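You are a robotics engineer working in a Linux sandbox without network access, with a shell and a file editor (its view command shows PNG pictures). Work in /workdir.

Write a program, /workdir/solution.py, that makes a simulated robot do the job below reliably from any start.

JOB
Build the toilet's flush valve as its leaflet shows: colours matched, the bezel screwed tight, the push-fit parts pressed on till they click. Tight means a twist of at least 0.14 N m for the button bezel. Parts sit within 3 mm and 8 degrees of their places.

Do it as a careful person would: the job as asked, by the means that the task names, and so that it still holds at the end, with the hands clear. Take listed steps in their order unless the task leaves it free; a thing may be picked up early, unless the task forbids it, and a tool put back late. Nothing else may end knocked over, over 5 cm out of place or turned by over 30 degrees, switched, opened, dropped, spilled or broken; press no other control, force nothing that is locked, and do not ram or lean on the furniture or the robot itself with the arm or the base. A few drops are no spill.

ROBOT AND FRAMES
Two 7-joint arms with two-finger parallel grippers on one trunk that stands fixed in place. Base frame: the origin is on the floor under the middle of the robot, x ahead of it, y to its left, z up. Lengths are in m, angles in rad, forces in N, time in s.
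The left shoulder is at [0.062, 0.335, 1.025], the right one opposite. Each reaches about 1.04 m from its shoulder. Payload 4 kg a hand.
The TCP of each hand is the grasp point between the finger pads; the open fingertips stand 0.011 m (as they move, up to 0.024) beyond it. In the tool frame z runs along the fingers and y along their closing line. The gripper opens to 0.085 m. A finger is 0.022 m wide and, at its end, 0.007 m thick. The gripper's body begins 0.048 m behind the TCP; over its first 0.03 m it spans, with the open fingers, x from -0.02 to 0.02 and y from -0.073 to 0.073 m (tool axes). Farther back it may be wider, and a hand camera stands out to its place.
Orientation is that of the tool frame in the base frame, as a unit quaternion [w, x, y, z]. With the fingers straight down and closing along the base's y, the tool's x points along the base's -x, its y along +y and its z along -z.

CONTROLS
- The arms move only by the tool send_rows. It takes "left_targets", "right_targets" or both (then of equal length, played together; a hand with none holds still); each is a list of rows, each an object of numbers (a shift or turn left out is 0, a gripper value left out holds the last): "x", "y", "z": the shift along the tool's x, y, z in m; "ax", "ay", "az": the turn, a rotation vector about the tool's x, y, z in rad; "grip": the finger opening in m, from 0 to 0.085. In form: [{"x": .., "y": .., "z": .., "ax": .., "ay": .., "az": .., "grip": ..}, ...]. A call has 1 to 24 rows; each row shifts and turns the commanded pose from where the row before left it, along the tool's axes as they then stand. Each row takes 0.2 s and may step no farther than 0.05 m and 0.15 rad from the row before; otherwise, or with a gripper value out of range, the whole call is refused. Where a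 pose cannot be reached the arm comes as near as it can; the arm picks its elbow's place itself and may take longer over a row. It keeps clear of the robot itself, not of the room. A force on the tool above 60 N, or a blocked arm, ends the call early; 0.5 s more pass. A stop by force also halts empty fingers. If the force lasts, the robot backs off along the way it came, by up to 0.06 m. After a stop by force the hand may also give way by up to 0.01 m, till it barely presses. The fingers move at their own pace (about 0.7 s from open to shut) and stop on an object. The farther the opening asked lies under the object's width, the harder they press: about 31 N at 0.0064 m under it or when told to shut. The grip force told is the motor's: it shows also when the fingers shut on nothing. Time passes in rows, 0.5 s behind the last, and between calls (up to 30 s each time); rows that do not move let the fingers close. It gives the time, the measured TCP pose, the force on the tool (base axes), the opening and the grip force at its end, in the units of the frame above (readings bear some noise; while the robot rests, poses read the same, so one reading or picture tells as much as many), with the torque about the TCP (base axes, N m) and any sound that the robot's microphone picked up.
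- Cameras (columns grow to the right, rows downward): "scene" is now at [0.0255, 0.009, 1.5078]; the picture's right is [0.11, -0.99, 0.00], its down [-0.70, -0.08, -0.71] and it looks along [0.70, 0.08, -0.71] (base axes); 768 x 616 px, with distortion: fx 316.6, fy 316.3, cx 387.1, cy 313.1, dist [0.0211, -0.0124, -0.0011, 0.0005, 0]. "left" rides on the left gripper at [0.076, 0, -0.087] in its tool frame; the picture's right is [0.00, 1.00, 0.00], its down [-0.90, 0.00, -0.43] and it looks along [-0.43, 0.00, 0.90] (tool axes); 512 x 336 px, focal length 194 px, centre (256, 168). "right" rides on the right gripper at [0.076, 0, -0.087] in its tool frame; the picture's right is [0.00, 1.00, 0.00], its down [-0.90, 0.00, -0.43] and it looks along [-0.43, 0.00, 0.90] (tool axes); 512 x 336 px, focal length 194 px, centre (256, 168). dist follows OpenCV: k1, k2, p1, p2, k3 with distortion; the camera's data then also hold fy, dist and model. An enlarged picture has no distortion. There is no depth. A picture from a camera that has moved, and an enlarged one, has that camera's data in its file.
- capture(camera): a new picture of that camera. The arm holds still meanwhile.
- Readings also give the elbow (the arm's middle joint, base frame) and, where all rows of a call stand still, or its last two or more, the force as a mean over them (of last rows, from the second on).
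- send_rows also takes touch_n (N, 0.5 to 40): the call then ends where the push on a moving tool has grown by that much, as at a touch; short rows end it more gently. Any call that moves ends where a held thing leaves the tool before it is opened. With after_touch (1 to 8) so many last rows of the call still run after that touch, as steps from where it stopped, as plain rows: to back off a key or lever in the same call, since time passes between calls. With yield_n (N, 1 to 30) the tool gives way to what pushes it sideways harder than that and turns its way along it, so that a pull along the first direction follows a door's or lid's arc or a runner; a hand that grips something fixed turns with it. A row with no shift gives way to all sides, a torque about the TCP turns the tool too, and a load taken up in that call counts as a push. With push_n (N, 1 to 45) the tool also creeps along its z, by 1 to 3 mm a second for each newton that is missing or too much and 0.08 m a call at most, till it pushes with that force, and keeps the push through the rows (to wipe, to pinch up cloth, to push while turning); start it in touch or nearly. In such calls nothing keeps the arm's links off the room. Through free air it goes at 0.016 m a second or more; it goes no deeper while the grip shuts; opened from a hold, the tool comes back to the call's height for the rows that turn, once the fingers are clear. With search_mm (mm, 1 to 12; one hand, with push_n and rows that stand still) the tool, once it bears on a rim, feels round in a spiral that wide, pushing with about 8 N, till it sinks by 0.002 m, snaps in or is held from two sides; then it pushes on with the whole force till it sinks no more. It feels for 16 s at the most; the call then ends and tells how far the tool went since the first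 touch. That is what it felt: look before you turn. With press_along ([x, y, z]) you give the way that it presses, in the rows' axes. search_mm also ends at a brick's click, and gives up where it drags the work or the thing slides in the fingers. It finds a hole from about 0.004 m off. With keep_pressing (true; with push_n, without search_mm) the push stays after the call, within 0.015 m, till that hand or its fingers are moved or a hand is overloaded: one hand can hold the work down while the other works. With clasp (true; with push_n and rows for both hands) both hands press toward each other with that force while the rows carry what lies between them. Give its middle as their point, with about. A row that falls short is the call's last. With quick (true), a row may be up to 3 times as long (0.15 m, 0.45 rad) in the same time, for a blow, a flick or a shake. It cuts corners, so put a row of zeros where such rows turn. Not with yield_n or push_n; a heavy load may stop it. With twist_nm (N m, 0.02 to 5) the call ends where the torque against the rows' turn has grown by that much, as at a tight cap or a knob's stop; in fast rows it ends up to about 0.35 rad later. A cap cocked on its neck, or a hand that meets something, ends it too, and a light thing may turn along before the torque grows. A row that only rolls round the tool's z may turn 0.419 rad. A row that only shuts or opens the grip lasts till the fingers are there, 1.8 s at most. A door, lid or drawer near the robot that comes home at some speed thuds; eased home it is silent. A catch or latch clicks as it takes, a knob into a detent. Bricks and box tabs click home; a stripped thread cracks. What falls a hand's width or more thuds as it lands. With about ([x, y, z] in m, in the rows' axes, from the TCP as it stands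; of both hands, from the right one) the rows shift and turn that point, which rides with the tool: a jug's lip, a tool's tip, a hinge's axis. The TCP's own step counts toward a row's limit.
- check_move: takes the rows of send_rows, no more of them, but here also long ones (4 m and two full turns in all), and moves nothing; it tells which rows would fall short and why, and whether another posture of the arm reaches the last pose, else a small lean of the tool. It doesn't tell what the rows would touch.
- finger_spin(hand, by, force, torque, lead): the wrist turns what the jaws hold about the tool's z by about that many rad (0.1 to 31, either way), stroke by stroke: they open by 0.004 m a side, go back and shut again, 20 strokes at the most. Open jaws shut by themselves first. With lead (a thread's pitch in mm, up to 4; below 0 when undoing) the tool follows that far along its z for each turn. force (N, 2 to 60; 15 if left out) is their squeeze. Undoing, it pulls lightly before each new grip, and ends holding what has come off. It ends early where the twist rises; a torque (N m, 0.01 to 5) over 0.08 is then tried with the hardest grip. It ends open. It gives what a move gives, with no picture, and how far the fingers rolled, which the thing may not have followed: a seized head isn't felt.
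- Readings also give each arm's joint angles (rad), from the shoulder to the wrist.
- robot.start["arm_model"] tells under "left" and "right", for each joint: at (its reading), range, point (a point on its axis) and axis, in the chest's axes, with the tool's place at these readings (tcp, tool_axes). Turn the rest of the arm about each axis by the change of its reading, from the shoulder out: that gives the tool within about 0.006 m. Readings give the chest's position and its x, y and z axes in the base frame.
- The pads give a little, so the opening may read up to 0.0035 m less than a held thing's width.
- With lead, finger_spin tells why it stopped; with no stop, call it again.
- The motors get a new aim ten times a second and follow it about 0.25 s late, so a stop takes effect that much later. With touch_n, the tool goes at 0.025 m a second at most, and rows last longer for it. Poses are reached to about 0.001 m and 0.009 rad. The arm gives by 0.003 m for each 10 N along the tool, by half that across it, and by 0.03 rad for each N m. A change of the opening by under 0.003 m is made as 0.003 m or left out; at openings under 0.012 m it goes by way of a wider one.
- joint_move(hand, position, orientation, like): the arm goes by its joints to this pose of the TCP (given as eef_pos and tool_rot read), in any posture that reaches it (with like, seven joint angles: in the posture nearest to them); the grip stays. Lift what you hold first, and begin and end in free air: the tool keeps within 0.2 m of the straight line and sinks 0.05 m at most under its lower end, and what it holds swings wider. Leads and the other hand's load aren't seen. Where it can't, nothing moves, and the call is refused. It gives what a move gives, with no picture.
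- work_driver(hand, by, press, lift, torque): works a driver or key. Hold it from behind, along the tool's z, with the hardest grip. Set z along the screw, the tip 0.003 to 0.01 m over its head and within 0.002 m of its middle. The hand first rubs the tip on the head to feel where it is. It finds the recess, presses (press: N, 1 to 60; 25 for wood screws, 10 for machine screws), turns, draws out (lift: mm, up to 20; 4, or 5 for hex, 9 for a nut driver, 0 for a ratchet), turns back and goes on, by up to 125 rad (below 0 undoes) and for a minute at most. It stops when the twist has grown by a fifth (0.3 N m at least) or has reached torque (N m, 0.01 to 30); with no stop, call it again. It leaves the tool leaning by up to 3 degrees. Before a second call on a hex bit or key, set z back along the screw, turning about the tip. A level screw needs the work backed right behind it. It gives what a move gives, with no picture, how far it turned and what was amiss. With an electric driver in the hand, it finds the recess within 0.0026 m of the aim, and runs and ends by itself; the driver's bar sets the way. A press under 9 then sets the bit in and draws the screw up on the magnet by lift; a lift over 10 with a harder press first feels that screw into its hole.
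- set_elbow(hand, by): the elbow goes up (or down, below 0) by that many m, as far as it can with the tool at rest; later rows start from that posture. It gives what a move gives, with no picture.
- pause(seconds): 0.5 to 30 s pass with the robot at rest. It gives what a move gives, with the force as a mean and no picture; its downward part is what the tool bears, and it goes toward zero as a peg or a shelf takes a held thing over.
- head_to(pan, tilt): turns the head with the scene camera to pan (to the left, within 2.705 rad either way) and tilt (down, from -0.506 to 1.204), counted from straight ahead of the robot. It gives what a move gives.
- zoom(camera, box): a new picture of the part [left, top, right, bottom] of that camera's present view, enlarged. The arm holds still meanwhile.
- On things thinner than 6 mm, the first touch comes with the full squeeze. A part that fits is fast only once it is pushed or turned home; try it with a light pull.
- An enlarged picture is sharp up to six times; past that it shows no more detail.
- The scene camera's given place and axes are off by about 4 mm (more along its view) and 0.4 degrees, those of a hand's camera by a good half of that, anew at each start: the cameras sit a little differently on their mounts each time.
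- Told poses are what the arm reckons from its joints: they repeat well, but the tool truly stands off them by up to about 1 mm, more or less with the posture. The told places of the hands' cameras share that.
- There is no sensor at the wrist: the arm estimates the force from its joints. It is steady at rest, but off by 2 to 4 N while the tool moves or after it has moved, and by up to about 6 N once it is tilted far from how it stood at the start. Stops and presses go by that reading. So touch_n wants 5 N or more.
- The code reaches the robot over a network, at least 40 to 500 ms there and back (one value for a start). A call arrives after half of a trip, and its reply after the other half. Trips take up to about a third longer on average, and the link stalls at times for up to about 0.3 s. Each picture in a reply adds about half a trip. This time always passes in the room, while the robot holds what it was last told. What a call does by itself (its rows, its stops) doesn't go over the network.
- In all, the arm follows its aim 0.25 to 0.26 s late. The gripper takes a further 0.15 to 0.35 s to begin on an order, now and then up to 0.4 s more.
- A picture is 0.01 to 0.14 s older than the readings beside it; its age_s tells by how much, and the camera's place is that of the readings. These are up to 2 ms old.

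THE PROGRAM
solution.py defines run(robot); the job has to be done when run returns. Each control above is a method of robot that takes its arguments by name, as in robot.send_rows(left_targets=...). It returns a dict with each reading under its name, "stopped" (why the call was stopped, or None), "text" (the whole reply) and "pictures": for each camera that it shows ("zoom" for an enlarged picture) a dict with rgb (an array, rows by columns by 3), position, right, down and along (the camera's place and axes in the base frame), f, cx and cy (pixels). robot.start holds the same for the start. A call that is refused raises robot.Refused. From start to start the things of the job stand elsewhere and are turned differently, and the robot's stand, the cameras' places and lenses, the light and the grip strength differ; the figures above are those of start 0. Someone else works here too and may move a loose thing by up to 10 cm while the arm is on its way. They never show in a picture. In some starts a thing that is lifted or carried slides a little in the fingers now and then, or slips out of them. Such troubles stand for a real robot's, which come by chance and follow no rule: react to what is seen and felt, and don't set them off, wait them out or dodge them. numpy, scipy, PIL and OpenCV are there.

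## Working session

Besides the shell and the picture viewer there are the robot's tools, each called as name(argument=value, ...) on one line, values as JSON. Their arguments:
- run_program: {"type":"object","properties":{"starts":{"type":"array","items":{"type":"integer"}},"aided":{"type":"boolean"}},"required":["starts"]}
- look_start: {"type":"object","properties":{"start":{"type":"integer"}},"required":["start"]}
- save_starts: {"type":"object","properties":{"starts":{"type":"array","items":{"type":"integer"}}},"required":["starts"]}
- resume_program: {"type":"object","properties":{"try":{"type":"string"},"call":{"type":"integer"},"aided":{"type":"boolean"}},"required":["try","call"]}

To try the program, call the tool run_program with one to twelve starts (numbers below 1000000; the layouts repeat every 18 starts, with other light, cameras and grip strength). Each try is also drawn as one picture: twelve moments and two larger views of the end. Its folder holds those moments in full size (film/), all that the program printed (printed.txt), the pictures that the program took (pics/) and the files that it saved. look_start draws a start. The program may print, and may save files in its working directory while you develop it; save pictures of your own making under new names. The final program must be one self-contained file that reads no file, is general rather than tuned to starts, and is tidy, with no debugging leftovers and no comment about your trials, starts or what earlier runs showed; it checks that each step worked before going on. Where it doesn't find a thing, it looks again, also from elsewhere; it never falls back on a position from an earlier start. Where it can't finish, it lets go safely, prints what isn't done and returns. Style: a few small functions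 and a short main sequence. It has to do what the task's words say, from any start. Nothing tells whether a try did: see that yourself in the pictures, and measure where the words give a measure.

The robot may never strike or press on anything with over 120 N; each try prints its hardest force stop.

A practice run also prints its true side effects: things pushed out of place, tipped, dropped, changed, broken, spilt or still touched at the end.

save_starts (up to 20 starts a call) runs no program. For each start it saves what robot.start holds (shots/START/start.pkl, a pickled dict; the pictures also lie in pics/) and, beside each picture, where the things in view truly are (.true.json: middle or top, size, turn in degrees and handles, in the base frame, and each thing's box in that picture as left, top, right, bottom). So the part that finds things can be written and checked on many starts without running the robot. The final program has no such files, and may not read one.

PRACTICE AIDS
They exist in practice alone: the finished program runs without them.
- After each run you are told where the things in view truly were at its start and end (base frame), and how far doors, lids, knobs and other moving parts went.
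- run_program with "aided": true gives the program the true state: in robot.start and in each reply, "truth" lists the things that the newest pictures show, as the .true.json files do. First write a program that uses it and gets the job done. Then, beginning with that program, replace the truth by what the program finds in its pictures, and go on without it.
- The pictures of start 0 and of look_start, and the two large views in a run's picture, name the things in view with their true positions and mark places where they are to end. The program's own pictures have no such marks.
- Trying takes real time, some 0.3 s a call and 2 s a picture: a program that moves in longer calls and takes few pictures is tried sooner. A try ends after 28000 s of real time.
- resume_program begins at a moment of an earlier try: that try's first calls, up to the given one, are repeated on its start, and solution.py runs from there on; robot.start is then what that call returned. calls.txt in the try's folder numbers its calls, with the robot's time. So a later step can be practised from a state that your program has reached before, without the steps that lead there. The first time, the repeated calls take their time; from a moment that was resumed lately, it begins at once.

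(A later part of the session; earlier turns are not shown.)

View /tmp/a.png

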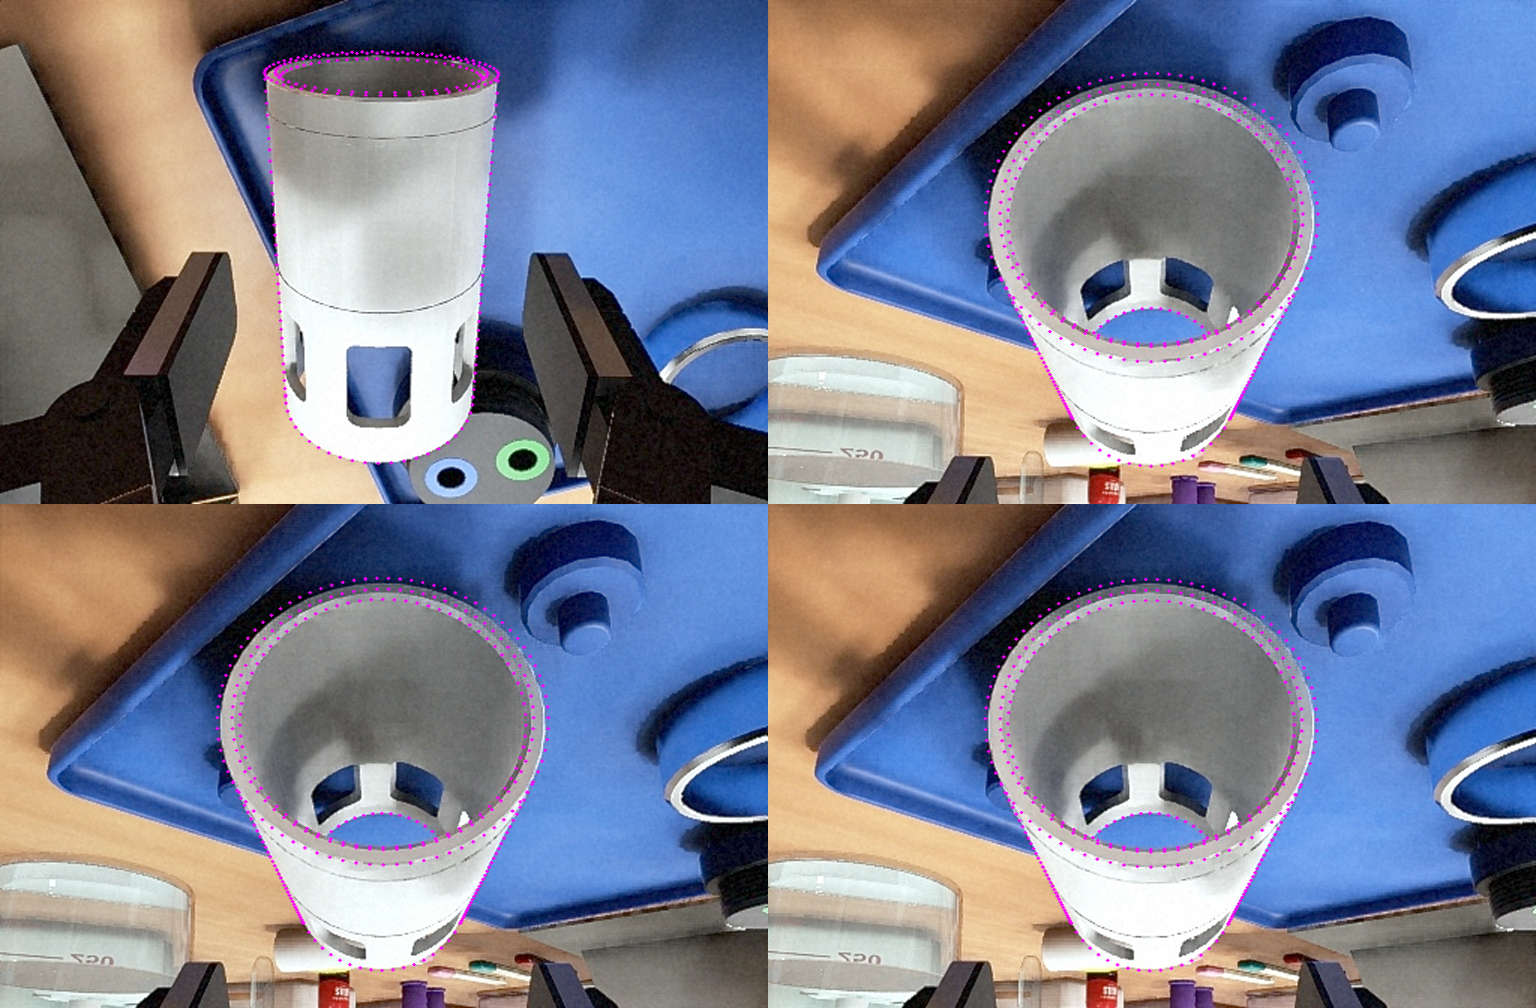

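```bash
cd /workdir; wc -l dev/p/*.py; cat dev/p/00_head.py dev/p/10_shapes.py dev/p/15_tables.py
```

```text
   85 dev/p/00_head.py
  166 dev/p/10_shapes.py
   97 dev/p/15_tables.py
  221 dev/p/20_views.py
  105 dev/p/25_survey.py
   36 dev/p/27_find.py
   61 dev/p/30_hand.py
  191 dev/p/40_arm.py
  105 dev/p/50_terrain.py
  166 dev/p/60_bench.py
  383 dev/p/70_steps.py
 1616 total
"""Builds the toilet's flush valve on its jig, in the order of the leaflet.

Every part is a turned shape. It is found by matching its edges in the hand cameras' pictures,
taken with a grip that is planned clear of its surroundings, lined up on the jig by eye, pressed
home by force and then looked at again. Lengths are in m, except in the shape tables (mm).
"""
import itertools
import re
from contextlib import suppress
from dataclasses import dataclass
from functools import cache, cached_property, lru_cache, partial
from operator import itemgetter

import cv2
import numpy as np
from scipy.spatial.transform import Rotation

MM = 0.001
MM_AND_DEGREES = np.repeat([MM, np.pi / 180], 3)
UP = np.array([0.0, 0.0, 1.0])
PLAY = 6 * MM  # how much wider than a part the fingers open
first = itemgetter(0)


class Trouble(Exception):
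    """A step did not go as it should."""


# ------------------------------------------------------------------------------------ geometry

def frame(place=(0, 0, 0), axes=np.eye(3)):
    """A pose, or many."""
    pose = np.zeros((*np.broadcast_shapes(np.shape(place)[:-1], np.shape(axes)[:-2]), 4, 4))
    pose[..., :3, :3], pose[..., :3, 3], pose[..., 3, 3] = axes, place, 1
    return pose


def turn(vector):
    return Rotation.from_rotvec(vector).as_matrix()


def carry(pose, points):
    return np.asarray(points) @ pose[:3, :3].T + pose[:3, 3]


def local(pose, points):
    return (np.asarray(points) - pose[:3, 3]) @ pose[:3, :3]


def shifted(pose, by):
    return frame(pose[..., :3, 3] + by, pose[..., :3, :3])


def raised(pose, by):
    return shifted(pose, np.multiply.outer(by, UP))


def distance(pose, other):
    return np.linalg.norm((pose - other)[..., :3, 3], axis=-1)


def unit(vectors):
    return vectors / (np.linalg.norm(vectors, axis=-1, keepdims=True) + 1e-12)


def wrap(angle):
    return (angle + np.pi) % (2 * np.pi) - np.pi


def heading(vector):
    return np.arctan2(vector[..., 1], vector[..., 0])


def tilt(pose):
    return np.arccos(np.clip(pose[2, 2], -1, 1))


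def aim(yaw, lean, roll=0.0):
    """Tool axes: fingers down, camera side toward yaw, then leant so that the camera side rises."""
    return turn([0, 0, yaw]) @ turn([roll, 0, 0]) @ turn([0, -lean, 0]) @ np.diag([1.0, -1, -1])


def aim_angles(axes):
    yaw, roll, pitch = Rotation.from_matrix(axes @ np.diag([1.0, -1, -1])).as_euler("ZXY")
    return np.array([yaw, -pitch, roll])


# -------------------------------------------------------------------------------------- shapes

def ring(radius, height, angles):
    return np.stack(np.broadcast_arrays(radius * np.cos(angles), radius * np.sin(angles), height), -1)


def round_angles(radius, gap, least=12):
    return np.linspace(0, 2 * np.pi, max(least, int(2 * np.pi * radius / gap)), endpoint=False)


class Turned:
    """A body of revolution; its profile runs anticlockwise in (radius, height)."""

    def __init__(self, colour, profile, at=(0, 0, 0)):
        self.colour = colour
        self.start = np.reshape(profile, (-1, 2)) * MM
        self.run = np.roll(self.start, -1, 0) - self.start
        self.normal = unit(self.run[:, ::-1] * [1, -1])
        self.at, self.skin = np.array(at) * MM, cache(self.skin)

    def placed(self, pose):
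        """The shape, without its colour, as it stands on an upright thing at that pose."""
        return Turned(None, self.start / MM, carry(pose, self.at) / MM)

    def edges(self, eye):
        """Points on its rims and silhouettes, with the edge's direction and the way out."""
        eye, found = eye - self.at, []
        for (r, z), run, normal, before in zip(self.start, self.run, self.normal, np.roll(self.normal, 1, 0)):
            if r > 0 and normal @ before < 0.95:
                far = np.linalg.norm(eye - z * UP)
                angles = round_angles(r, min(3.5 * MM, np.clip(r / 8, 0.007 * far, 0.02 * far)), 20)
                found.append((ring(r, z, angles), ring(1, 0, angles + np.pi / 2),
                              ring(*unit(normal + before), angles)))
            if normal[0] > 0.3 and run[1] > 3 * MM:
                swing = (r + normal[1] / normal[0] * (z - eye[2])) / (np.hypot(*eye[:2]) + 1e-9)
                count = int(run[1] / (3 * MM))
                share = (np.arange(count) + 0.5) / count
                for side in (-1, 1) if abs(swing) < 1 else ():
                    angles = np.full(count, heading(eye) + side * np.arccos(swing))
                    found.append((ring(r + share * run[0], z + share * run[1], angles),
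                                  ring(*unit(run), angles), ring(*normal, angles)))
        points, along, out = map(np.concatenate, zip(*found))
        return points + self.at, along, out

    def skin(self, gap):
        """Points all over its surface, with the way out."""
        found = []
        for start, run, normal in zip(self.start, self.run, self.normal):
            count = int(np.linalg.norm(run) / gap) + 1
            for r, z in start + np.outer(np.arange(count) + 0.5, run) / count:
                if r > 0:
                    angles = round_angles(r, gap, 6)
                    found.append((ring(r, z, angles), ring(*normal, angles)))
        points, out = map(np.concatenate, zip(*found))
        return points + self.at, out

    def hides(self, points, eye):
        x, y, z = (points - self.at).T[:, :, None]
        ray = (eye - points).T[:, :, None]
        (r, height), (widen, rise) = self.start.T, self.run.T
        t0, t1 = (height - z) / (ray[2] + 1e-9), rise / (ray[2] + 1e-9)
        x, y = x + t0 * ray[0], y + t0 * ray[1]
        a = t1 ** 2 * (ray[0] ** 2 + ray[1] ** 2) - widen ** 2 + 1e-18
        b = t1 * (x * ray[0] + y * ray[1]) - r * widen
        square = b * b - a * (x * x + y * y - r * r)
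        share = (-b + np.sqrt(np.abs(square)) * np.array([-1, 1])[:, None, None]) / a
        return ((square > 0) & (share >= 0) & (share <= 1) & (t0 + share * t1 > 0)).any((0, 2))


class Block:
    """A box between two corners. It hides things and is in the way, but gives no edges to match."""

    def __init__(self, colour, low, high):
        self.colour, self.low, self.high = colour, np.array(low) * MM, np.array(high) * MM
        self.skin = cache(self.skin)

    def edges(self, eye):
        return np.zeros((3, 0, 3))

    def skin(self, gap):
        ticks = (np.linspace(low, high, int((high - low) / gap) + 2) for low, high in zip(self.low, self.high))
        points = np.reshape(np.meshgrid(*ticks), (3, -1)).T
        out = 1.0 * (points == self.high) - (points == self.low)
        return points[out.any(1)], unit(out[out.any(1)])

    def holds(self, points):
        return ((points > self.low) & (points < self.high)).all(-1)

    def hides(self, points, eye):
        ray = eye - points + 1e-12
        one, other = (self.low - points) / ray, (self.high - points) / ray
        enter, leave = np.minimum(one, other).max(1), np.maximum(one, other).min(1)
        return (enter < leave) & (leave > 0) & (enter < 0.9)


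class Rim(Block):
    """A thin wall that gives the edges of its top."""

    def edges(self, eye):
        points, out = self.skin(8 * MM)
        keep = (out[:, 2] > 0) & (np.count_nonzero(out, axis=1) == 2)
        return points[keep], unit(np.cross(UP, out[keep])), out[keep]


@dataclass
class Thing:
    """Shapes at a pose."""
    shapes: list
    pose: np.ndarray

    def at(self, pose):
        return Thing(self.shapes, pose)

    @cached_property
    def middle(self):
        return self.cloud(8 * MM).mean(0)

    def moved(self, move, about):
        """The thing after a shift and a turn that are given in the frame about."""
        return self.at(about @ frame(move[:3], turn(move[3:])) @ np.linalg.inv(about) @ self.pose)

    def flipped(self):
        """The same thing, end over end."""
        length = local(self.pose, self.cloud())[:, 2].max()
        return self.at(self.pose @ frame(UP * length, turn([0, np.pi, 0])))

    def apart(self, other):
        """How far this thing's middle or ends lie from the other's."""
        return np.linalg.norm(self.cloud(20 * MM) - other.cloud(20 * MM), axis=1).max()

    def hides(self, points, eye):
        points, eye = local(self.pose, points), local(self.pose, eye)
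        return np.any([shape.hides(points, eye) for shape in self.shapes], 0)

    def shows(self, points, out, eye, screens):
        points = points + 0.3 * MM * out
        return ~np.any([thing.hides(points, eye) for thing in (self, *screens)], 0)

    def edges(self, eye, screens=()):
        found = [shape.edges(local(self.pose, eye)) for shape in self.shapes]
        points, along, out = (np.concatenate(each) @ self.pose[:3, :3].T for each in zip(*found))
        points += self.pose[:3, 3]
        seen = self.shows(points, out, eye, screens)
        return points[seen], along[seen]

    def patches(self, eye, gap, screens=()):
        """Visible surface points that face the eye, by colour."""
        found = {}
        for shape in self.shapes:
            if shape.colour:
                points, out = shape.skin(gap)
                points, out = carry(self.pose, points), out @ self.pose[:3, :3].T
                facing = np.sum(out * unit(eye - points), 1) > 0.35
                points, out = points[facing], out[facing]
                found.setdefault(shape.colour, []).append(points[self.shows(points, out, eye, screens)])
        return {colour: np.concatenate(each) for colour, each in found.items() if sum(map(len, each))}

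    def outlines(self, margin):
        """For each shape, points round it at that margin."""
        skins = (shape.skin(6 * MM) for shape in self.shapes)
        return [carry(self.pose, points + margin * out) for points, out in skins]

    def cloud(self, gap=4 * MM):
        return carry(self.pose, np.concatenate([shape.skin(gap)[0] for shape in self.shapes]))


def dot(colour, inner, outer, at):
    return Turned(colour, [inner, 0, outer, 0, outer, 0.01, inner, 0.01], at)


def tray(colour, *pegs):
    """A tray with pegs, each as (x, y, radius, top)."""
    return [Block(colour, (-96, -126, 0), (96, 126, 4)),
            *(Rim(None, (x, -130, 0), (x + 3.5, 130, 13.5)) for x in (-100, 96.5)),
            *(Rim(None, (-100, y, 0), (100, y + 3.5, 13.5)) for y in (-130, 126.5)),
            *(Turned(None, [0, 4, r, 4, r, top, 0, top], (x, y, 0)) for x, y, r, top in pegs)]


def guide_rod(colour, y):
    return Turned(colour, [0, 30, 2.8, 30, 2.85, 88, 2.3, 88, 2.2, 96.7, 0, 97], (-70, y, 0))


def push_rod(colour):
    return [Turned(colour, [0, 0, 2, 0, 2.8, 0.8, 2.8, 28, 6, 28, 6, 38.8, 4.8, 40, 0, 40])]


def button(colour, r, mark):
    return [Turned(None, [0, 12, 6.3, 12, 6.3, 0, r, 0, r, 19, r - 1, 20, 0, 20]), dot(colour, 0, mark, (0, 0, 20))]


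def float_body(colour, h):
    return [Turned(colour, [3.8, 1.2, 5, 0, 16, 0, 18, 2, 18, h - 2, 16, h, 5, h, 3.8, h - 1.2])]


JIG = [Turned("white", [0, 14, 40.3, 14, 40.3, 21.4, 36, 23, 36.1, 30.2, 25, 30.2, 25, 36.4, 22.8, 36.5, 23.1, 30,
                        5.1, 30, 5.1, 78.5, 3, 80, 0, 80]),
       Turned("white", [7.7, 14, 18, 14, 18, 29.7, 11, 30.2, 11, 45.4, 7.7, 46], (80, 0, 0)),
       guide_rod("blue", 28), guide_rod("green", -28),
       Block("white", (-88, -46, 14), (-52, 46, 30)), Block("white", (-52, -12, 14), (64, 12, 26)),
       Block("tan", (-115, -70, 0), (115, 70, 14))]
TRAYS = [tray("blue", (50, -85, 10.5, 24), (-50, -85, 12, 13)),
         tray("grey", (60, 90, 7.5, 22), (55, -30, 6.5, 28), (55, -90, 6.5, 28))]
SHAPES = {
    "washer": [Turned("red", [5.7, 1, 6.5, 0, 21.5, 0, 21.6, 4.4, 20.8, 5, 6.4, 5, 5.6, 4])],
    "piston": [Turned("grey", [5.7, 0, 21, 0, 21, 3, 12.05, 3, 12.05, 81, 11, 82, 5.6, 82])],
    "cage": [Turned("white", [25.3, 1.5, 26.5, 0, 29.1, 0, 29.1, 100, 26.5, 100, 25.5, 98.5])],
    "head": [Turned("black", [0, 0, 24.4, 0, 25, 1, 25, 8, 28.5, 8, 28.5, 20, 24.5, 20, 24.5, 33, 23.5, 34, 0, 34]),
             dot("blue", 4.5, 8.55, (-10.7, 0, 34)), dot("green", 4.5, 8.55, (13.3, 0, 34))],
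    "bezel": [Turned(None, [25, 0, 29.05, 0, 29.05, 16.8, 27.55, 18, 25.35, 18, 24.8, 17.4])],
    "blue rod": push_rod("blue"), "green rod": push_rod("green"),
    "large button": button("blue", 12.5, 5.6), "small button": button("green", 9, 4.1),
    "blue float": float_body("blue", 44), "green float": float_body("green", 30),
    "stop": [Turned("orange", [0, 9, 2.6, 9, 2.6, 0.2, 7.85, 0.2, 7.85, 12.8, 0, 12.8])],
    "tube": [Turned("white", [11.3, 1.2, 12.4, 0, 14.6, 0, 14.6, 95, 12.4, 95, 11.3, 93.8])],
    "funnel": [Turned("yellow", [8, 0, 11, 0, 11, 10, 15, 10, 21, 25, 21, 36, 18.4, 36, 18.4, 25, 8, 13])],
}
CAGE_WINDOWS = [Turned(None, [28.6, -0.3, 29.1, 0, 28.6, 0.3], (0, 0, edge)) for edge in (12, 37.5)]
GRIPS = {  # bands to hold a part by, the best first: bottom, top, width
    "washer": [(0, 5, 42)], "piston": [(30, 82, 23.4)], "cage": [(40, 100, 57)], "head": [(8, 20, 57)],
    "bezel": [(0, 18, 57)], "blue rod": [(28, 39, 12), (12, 28, 5.6)], "green rod": [(28, 39, 12), (12, 28, 5.6)],
    "large button": [(0, 19, 25)], "small button": [(0, 19, 18)], "blue float": [(2, 42, 36)],
    "green float": [(2, 28, 36)], "stop": [(0, 12, 16)], "tube": [(0, 95, 28)], "funnel": [(25, 36, 42)],
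}
EITHER_WAY_UP = {"washer", "blue float", "green float", "tube"}


@dataclass(frozen=True)
class Step:
    """A step of the leaflet (mm, N). The part meets what it goes onto at mouth over its seat."""
    part: str
    onto: str
    seat: tuple
    mouth: float
    slides: float = 0    # from this far over its seat it slides home by itself
    click: int = 0       # the most that a push fit is pressed with
    fingers: float = 0   # how far apart the fingers press on its top
    wobbly: bool = False  # it does not stand on its seat till it has clicked

    @property
    def name(self):
        return self.part if self.part != "stop" else f"stop of the {'blue' if self.seat[1] > 0 else 'green'} float"


STEPS = [Step("washer", "jig", (0, 0, 30), 50, slides=20, fingers=24),
         Step("piston", "jig", (0, 0, 35), 45, slides=10, fingers=10),
         Step("cage", "jig", (0, 0, 30), 6.5, click=40, fingers=46),
         Step("head", "cage", (0, 0, 92), 8, click=38),
         Step("bezel", "head", (0, 0, 20), 14),
         Step("blue rod", "head", (-10.7, 0, 6), 28, slides=20),
         Step("green rod", "head", (13.3, 0, 6), 28, slides=20),
         Step("large button", "blue rod", (0, 0, 28), 12, click=22, wobbly=True),
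         Step("small button", "green rod", (0, 0, 28), 12, click=22, wobbly=True),
         Step("blue float", "jig", (-70, 28, 30), 67, slides=50, fingers=18),
         Step("green float", "jig", (-70, -28, 30), 67, slides=50, fingers=18),
         Step("stop", "jig", (-70, 28, 88), 9, click=22, wobbly=True),
         Step("stop", "jig", (-70, -28, 88), 9, click=22, wobbly=True),
         Step("tube", "jig", (80, 0, 30), 16, click=34, fingers=20),
         Step("funnel", "tube", (0, 0, 85), 10, click=34, fingers=33)]
PITCH, THREAD = 2 * MM, 6 * MM  # of the bezel
HEAD_LEAD = np.radians(6)       # the head goes on this far anticlockwise; the tight bezel takes it back
HEAD_LIMIT = np.radians(7)      # how far the head may end off its heading
```

```bash
cd /workdir; cat dev/p/20_views.py dev/p/25_survey.py
```

```text
# ------------------------------------------------------------------------------------ pictures

HUES = {"red": (2, 14, 0.5), "orange": (24, 10, 0.7), "tan": (34, 9, 0.35), "yellow": (45, 10, 0.65),
        "green": (118, 40, 0.27), "blue": (225, 20, 0.35)}


def ramp(value, low, high):
    return np.clip((value - low) / (high - low), 0, 1)


def disc(radius):
    return cv2.getStructuringElement(cv2.MORPH_ELLIPSE, (int(2 * radius + 1),) * 2)


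def grain(slopes):
    """Each pixel's edge as a complex number: twice its normal's angle, of length 1 on a clear edge."""
    strength = cv2.dilate(np.sum(np.abs(slopes) ** 2, -1), np.ones((3, 3)))
    return (np.sum(slopes ** 2, -1) / (strength + 0.015 ** 2)).astype(np.complex64)[..., None].view(np.float32)


def grain_weights(directions):
    """Factors that make the grain of edges along these directions real and positive."""
    return -np.exp(-2j * heading(directions)).astype(np.complex64)


class View:
    """A hand camera's picture. Its mount is the camera's offset from its told place."""

    def __init__(self, picture, mount, hand):
        axes = Rotation.from_matrix(np.transpose([picture[k] for k in ("right", "down", "along")]))
        self.told, self.mount, self.hand = frame(picture["position"], axes.as_matrix()), mount, hand
        self.lens = np.array([[picture["f"], 0, picture["cx"] - 0.5], [0, picture["f"], picture["cy"] - 0.5],
                              [0, 0, 1]])
        rgb = cv2.GaussianBlur(picture["rgb"].astype(np.float32) / 255, (0, 0), 0.7)
        self.image, self.size = np.sqrt(rgb + 0.01), np.array(rgb.shape[1::-1])

    @property
    def pose(self):
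        return self.told @ self.mount

    @property
    def eye(self):
        return self.pose[:3, 3]

    def pixels(self, points):
        points = local(self.pose, points) @ self.lens.T
        return (points[..., :2] / np.maximum(points[..., 2:], 1e-3)).astype(np.float32)

    def holds(self, points, margin=3):
        pixels = self.pixels(points)
        return ((pixels > margin) & (pixels < self.size - margin)).all(-1)

    def sample(self, image, points):
        return cv2.remap(image, self.pixels(points), None, cv2.INTER_LINEAR, borderMode=cv2.BORDER_REPLICATE)

    def slopes(self):
        return [cv2.Sobel(self.image, cv2.CV_32F, *way, scale=0.125) for way in ((1, 0), (0, 1))]

    @cached_property
    def grain(self):
        across, down = self.slopes()
        return grain(across + 1j * down)

    def level_grain(self):
        """The grain as it lies on a level plane, in the base's axes."""
        across, down = self.slopes()
        u, v = np.meshgrid(*((np.arange(n) - c) / self.lens[0, 0] for n, c in zip(self.size, self.lens[:2, 2])))
        right, below, ahead = self.pose[0, :3] + 1j * self.pose[1, :3]
        return grain(across * (right - u * ahead)[..., None] + down * (below - v * ahead)[..., None])

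    def clear(self, screens):
        """1 where neither the hand nor one of the screens is in the picture."""
        mask = np.ones(self.size[::-1], np.float32)
        for thing in (self.hand, *screens):
            for points in thing.outlines(4 * MM):
                if local(self.pose, points)[:, 2].min() > 0.01:
                    cv2.fillConvexPoly(mask, cv2.convexHull(self.pixels(points).astype(int)), 0)
        return mask

    def colour(self, name, points=None):
        """How much each pixel, or each of these points, looks like that colour, from 0 to 1."""
        shades = self.image if points is None else self.sample(self.image, points[None])
        hue, saturation, value = cv2.split(cv2.cvtColor(shades ** 2, cv2.COLOR_RGB2HSV))
        if name == "black":
            return ramp(value, 0.6, 0.35) * ramp(saturation * value, 0.16, 0.08)
        if name in ("white", "grey"):
            return ramp(saturation, 0.45, 0.3) * ramp(value, *((0.15, 0.4) if name == "white" else (0.05, 0.15)))
        middle, width, least = HUES[name]
        off = np.abs((hue - middle + 180) % 360 - 180)
        return ramp(off, width * 1.3, width * 0.7) * ramp(saturation, least - 0.1, least + 0.05)

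    def ways(self, points, along):
        return grain_weights(self.pixels(points + MM * along) - self.pixels(points))

    def support(self, thing, moves, about, blur, screens):
        """How well the picture's edges agree with the thing's, for each of many small moves of it."""
        points, along = thing.edges(self.eye, (self.hand, *screens))
        keep = np.flatnonzero(self.holds(points))
        if not len(keep):
            return np.zeros(len(moves))
        points, along = (each[keep[::len(keep) // 250 + 1]] for each in (points, along))
        blur = max(blur * self.lens[0, 0] / local(self.pose, points)[:, 2].mean(), 0.3)
        moved = carry(about, local(about, points) @ turn(-moves[:, 3:]) + moves[:, None, :3])
        found = self.sample(cv2.GaussianBlur(self.grain, (0, 0), blur), moved).view(np.complex64)[..., 0]
        return (found @ self.ways(points, along)).real

    def match(self, thing, reach, screens=()):
        """For each visible edge point: the way across the edge, how far off the picture has it, how clearly."""
        points, along = thing.edges(self.eye, (self.hand, *screens))
        across = np.cross(along, unit(points - self.eye))
        keep = self.holds(points) & (np.linalg.norm(across, axis=1) > 0.15)
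        points, across = points[keep], unit(across[keep])
        if not len(points):
            return points, across, np.zeros(0), np.zeros(0)
        pixel = local(self.pose, points)[:, 2] / self.lens[0, 0]
        along = np.cross(across, unit(points - self.eye))
        width = max(reach / pixel.mean(), 1.2)
        steps = np.arange(-np.ceil(2 * width) - 3, np.ceil(2 * width) + 4) / 2
        lines = points[:, None] + steps[:, None] * (across * pixel[:, None])[:, None]
        shades = sum(self.sample(self.image, lines + (k * along * pixel[:, None])[:, None]) for k in (-2, 0, 2)) / 3
        slope = np.linalg.norm(shades[:, 2:] - shades[:, :-2], axis=2)
        left, peak, right = slope[:, :-2], slope[:, 1:-1], slope[:, 2:]
        offsets = steps[2:-2] + np.clip((right - left) / (4 * (2 * peak - left - right) + 1e-9), -0.25, 0.25)
        clear = ((peak >= left) & (peak >= right)) * peak ** 2 / (peak ** 2 + 0.02 ** 2)
        found = self.sample(self.grain, lines[:, 2:-2]).view(np.complex64)[..., 0]
        clear *= np.exp(-(offsets / width) ** 2) * ramp(np.cos(np.angle(found * self.ways(points, along)[:, None])), 0, 0.9)
        best = np.arange(len(points)), clear.argmax(1)
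        return points, across, offsets[best] * pixel, clear[best]


def search(guess, views, spans, about, screens=()):
    """Tries shifts (mm) and turns (degrees) of a thing up to spans; gives the one that agrees best."""
    cloud, moved = local(about, guess.cloud(8 * MM)), np.zeros(6)
    scale = np.array([1, 1, 1, *(np.linalg.norm(np.cross(cloud, axis), axis=1).max() for axis in np.eye(3))])
    spans = np.array(spans) * MM_AND_DEGREES * scale + 1e-9
    while spans.max() > 0.7 * MM:
        step = max(spans.max() / 12, 0.3 * MM)
        while np.prod(2 * (spans // step) + 1) > 2500:
            step *= 1.1
        moves = step * np.array(list(itertools.product(*(np.arange(-n, n + 1) for n in spans // step))))
        thing, pivot = guess.moved(moved, about), about @ frame(moved[:3])
        scores = sum(view.support(thing, moves / scale, pivot, step / 2, screens) for view in views)
        moved += moves[np.argmax(scores * (1 - 0.1 * np.sum((moves / spans) ** 2, 1)))] / scale
        spans = np.minimum(spans, min(2.2 * step, 0.6 * spans.max()))
    return moved


def locate(guess, views, spans, screens=(), about=None):
    """Searches a thing in the views, then fits it to its edges. Its apparent size is trusted to two percent."""
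    about = frame(guess.middle) if about is None else about
    moved, slack = search(guess, views, spans, about, screens), np.array(spans) * MM_AND_DEGREES / 3 + 1e-6
    for reach in np.array([1, 0.7, 0.5, 0.4, 0.3]) * MM:
        thing = guess.moved(moved, about)
        points, across, offsets, clear = map(np.concatenate, zip(*(v.match(thing, reach, screens) for v in views)))
        lever, way = local(about, points) - moved[:3], across @ about[:3, :3]
        size = 0.02 * np.sum((points - thing.middle) * across, 1)
        rows = np.column_stack([np.hstack([way, np.cross(lever, way)]) * slack, size])
        moved += slack * robust_step(rows, offsets, clear, reach, np.append(moved / slack, 0))[:6]
    return guess.moved(moved, about)


def calibrate(guess, views):
    """Fits a standing thing and, with it, the mount of the one camera that took the views."""
    slack = np.tile(MM_AND_DEGREES, 2) * [5, 5, 5, 0.05, 0.05, 3, 3, 3, 3, 0.35, 0.35, 0.35]
    moved, thing, about = np.zeros(12), guess, frame(guess.middle)
    for span, reach in (12, 2), (6, 1.3), (0, 1), (0, 0.7), (0, 0.5), (0, 0.4):
        found = []
        for view in views:
            seen, axes = thing.moved(search(thing, [view], [span, span, 0, 0, 0, span / 2], about), about), view.pose[:3, :3]
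            points, across, offsets, clear = view.match(seen, reach * MM)
            offsets += np.sum(across * (points - carry(thing.pose, local(seen.pose, points))), 1)
            rows = np.hstack([across, np.cross(points - thing.middle, across),
                              -across @ axes, -np.cross(points - view.eye, across) @ axes])
            found.append((rows * slack, offsets, clear))
        moved += slack * robust_step(*map(np.concatenate, zip(*found)), reach * MM, moved / slack)
        thing, views[0].mount[:] = guess.moved(moved[:6], about), frame(moved[6:9], turn(moved[9:]))
    return thing


def robust_step(rows, offsets, clear, reach, moved):
    """Least squares that discounts stray matches and holds each unknown near zero."""
    step = np.zeros(rows.shape[1])
    for _ in range(3):
        weights = clear / (reach ** 2 + (2 * (offsets - rows @ step)) ** 2)
        step = np.linalg.solve((rows.T * weights) @ rows + np.eye(len(step)), (rows.T * weights) @ offsets - moved)
    return step


def edge_likeness(thing, views, screens=()):
    """How well the views bear out a thing's edges of every direction, from 0 to 1."""
    clear, ways = [], []
    for view in views:
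        points, across, _, found = view.match(thing, 0.4 * MM, screens)
        clear.extend(found)
        ways.extend(view.ways(points, across))
    weights = np.maximum(np.outer(np.exp(2j * np.pi * np.arange(6) / 6), ways).real, 0) ** 2
    shares = weights @ clear / (weights.sum(1) + 1)
    return (shares.mean() + shares.min()) / 2


def likeness(thing, views, screens=()):
    """How well the views bear out a thing's edges and colours, from 0 to 1."""
    colours = {}
    for view in views:
        for name, points in thing.patches(view.eye, 4 * MM, (view.hand, *screens)).items():
            points = points[view.holds(points)]
            if len(points):
                colours.setdefault(name, []).extend(view.colour(name, points)[0])
    shares = [ramp(np.mean(each), -0.1, 0.5) for each in colours.values()]
    return edge_likeness(thing, views, screens) * min([1, *shares])


def best_fit(guesses, view, spans, screens=(), about=None):
    """Fits a thing from each guess, the likeliest guess first. Gives the best fit's edge likeness, and that fit."""
    fits = [locate(guess, [view], spans, screens, about) for guess in guesses]
    likely = np.array([edge_likeness(fit, [view], screens) for fit in fits])
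    aside = np.linalg.norm([(fit.middle - guesses[0].middle)[:2] for fit in fits], axis=1)
    best = np.argmax(likely * np.where(np.arange(len(fits)), 0.85, 1) * (1 - 0.4 * ramp(aside, MM, 2.5 * MM)))
    return likely[best], fits[best]


# -------------------------------------------------------------------------------------- survey

class Survey:
    """Views laid over each other on level planes, where an edge adds up only at its true height."""
    CELL, RISE, LOW, SHAPE = 1.5 * MM, 3 * MM, np.array([0.36, -0.66]), (350, 890)

    def __init__(self, views, screens=()):
        self.views, self.masks = views, [view.clear(screens) for view in views]

    @lru_cache(3)
    def layer(self, name):
        if name == "edges":
            return [cv2.GaussianBlur(view.level_grain(), (0, 0), 0.8) * 1.5 * mask[..., None]
                    for view, mask in zip(self.views, self.masks)]
        return [mask * view.colour(name) for view, mask in zip(self.views, self.masks)]

    def overlay(self, images, height):
        """The sum of one image for each view, on the plane at that height."""
        grid = np.array([[0, self.CELL, self.LOW[0]], [self.CELL, 0, self.LOW[1]], [0, 0, height], [0, 0, 1]])
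        return sum(cv2.warpPerspective(image, view.lens @ np.linalg.inv(view.pose)[:3] @ grid, self.SHAPE[::-1],
                                       flags=cv2.INTER_LINEAR | cv2.WARP_INVERSE_MAP)
                   for view, image in zip(self.views, images)).ravel()

    @lru_cache(24)
    def cover(self, level):
        return np.float16(self.overlay(self.masks, level * self.RISE) + 1)

    @lru_cache(120)
    def plane(self, name, level):
        """The mean of a layer on a level, in hundredths: a row of one or two channels for each cell."""
        total = self.overlay(self.layer(name), level * self.RISE).reshape(np.prod(self.SHAPE), -1)
        return np.int8(np.clip(100 * total / self.cover(level)[:, None], -127, 127))

    def counter(self):
        """Roughly the counter's height: a little under the plane on which the most edges add up."""
        levels = np.arange(0.7 // self.RISE, 0.96 // self.RISE, 2)
        sharpness = np.array([np.sum(np.hypot(*self.plane("edges", level).T / 100) ** 4) for level in levels])
        return np.average(levels, weights=(sharpness / sharpness.max()) ** 8) * self.RISE - 6 * MM

    def foreign(self, things, floor):
        """Spots on the counter that lack the colour which it has round these things."""
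        around = np.concatenate([points[::9] for thing in things for points in thing.outlines(15 * MM)])
        around[:, 2], odd = floor, []
        for view, mask in zip(self.views, self.masks):
            tint, seen = unit(view.image), view.holds(around) & (view.sample(mask, around[None])[0] > 0.5)
            usual = np.median(view.sample(tint, around[None])[0, seen], 0) if seen.any() else tint
            odd.append(mask * ramp(np.linalg.norm(tint - usual, axis=2), 0.06, 0.12))
        solid = np.uint8(self.overlay(odd, floor) > 0.65 * self.overlay(self.masks, floor) + 0.3)
        return self.places(np.flatnonzero(cv2.morphologyEx(solid.reshape(self.SHAPE), cv2.MORPH_OPEN, disc(2))))

    def gather(self, name, points, weights, cells):
        """The mean of a layer at these points, for the points moved to each of the cells."""
        pick = slice(None, None, len(points) // (60 if name == "edges" else 12) + 1)
        steps = np.rint(points[pick] / [self.CELL, self.CELL, self.RISE]).astype(int)
        return sum(np.float32(self.plane(name, level).take(cells + i * self.SHAPE[1] + j, 0, mode="wrap")).dot(weight)
                   for (i, j, level), weight in zip(steps, weights[pick])) / (100 * len(steps))

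    def places(self, cells):
        i, j = np.divmod(cells, self.SHAPE[1])
        return np.stack([self.LOW[0] + i * self.CELL, self.LOW[1] + j * self.CELL, 0 * i], -1)

    def cells(self, taken):
        """The cells that no round shape of these things covers."""
        free = np.ones(self.SHAPE, np.uint8)
        for thing in taken:
            for shape, points in zip(thing.shapes, thing.outlines(0)):
                if isinstance(shape, Turned):
                    outline = np.rint((points[:, 1::-1] - self.LOW[::-1]) / self.CELL).astype(int)
                    cv2.fillConvexPoly(free, cv2.convexHull(outline), 0)
        return np.flatnonzero(free)

    def sightings(self, thing, cells):
        """The two likeliest places, with scores, for a thing that is posed over the base's origin."""
        eye, scores = 9 * UP, np.ones(len(cells), np.float32)
        for name, points in sorted(thing.patches(eye, 4 * MM).items(), key=lambda item: len(item[1])):
            share = self.gather(name, points, np.ones((len(points), 1), np.float32), cells)
            cells, scores = cells[share > 0.2], (scores * np.minimum(share + 0.4, 1))[share > 0.2]
        points, along = thing.edges(eye)
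        weights = grain_weights(along).conj()[:, None].view(np.float32)
        scores, places = scores * self.gather("edges", points, weights, cells), self.places(cells)
        for _ in range(2 if len(cells) else 0):
            best = scores.argmax()
            yield scores[best], thing.at(shifted(thing.pose, places[best]))
            scores[np.linalg.norm(places - places[best], axis=1) < 12 * MM] = -1

    def best_views(self, thing, count=6):
        cloud = thing.cloud(8 * MM)
        views = [view for view in self.views if view.holds(cloud).mean() > 0.7]
        return sorted(views, key=lambda view: np.linalg.norm(view.eye - cloud.mean(0)))[:count]

    def find(self, guesses, spans, taken=()):
        """The best sighting of any of the guesses, fitted to the views, and its likeness."""
        cells, tried, found = self.cells(taken), [], [(0, None)]
        sightings = [sighting for guess in guesses for sighting in self.sightings(guess, cells)]
        for _, thing in sorted(sightings, key=lambda sighting: -sighting[0]):
            alike = [other for other in tried if np.linalg.norm(other.middle - thing.middle) < 15 * MM]
            if len(tried) < 7 and len(alike) < 3 and all(thing.apart(other) > 8 * MM for other in alike):
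                views = self.best_views(thing)
                if len(views) > 1:
                    tried.append(thing)
                    thing = locate(thing, views, spans, taken)
                    found.append((likeness(thing, views, taken), thing))
        return max(found, key=first)
```

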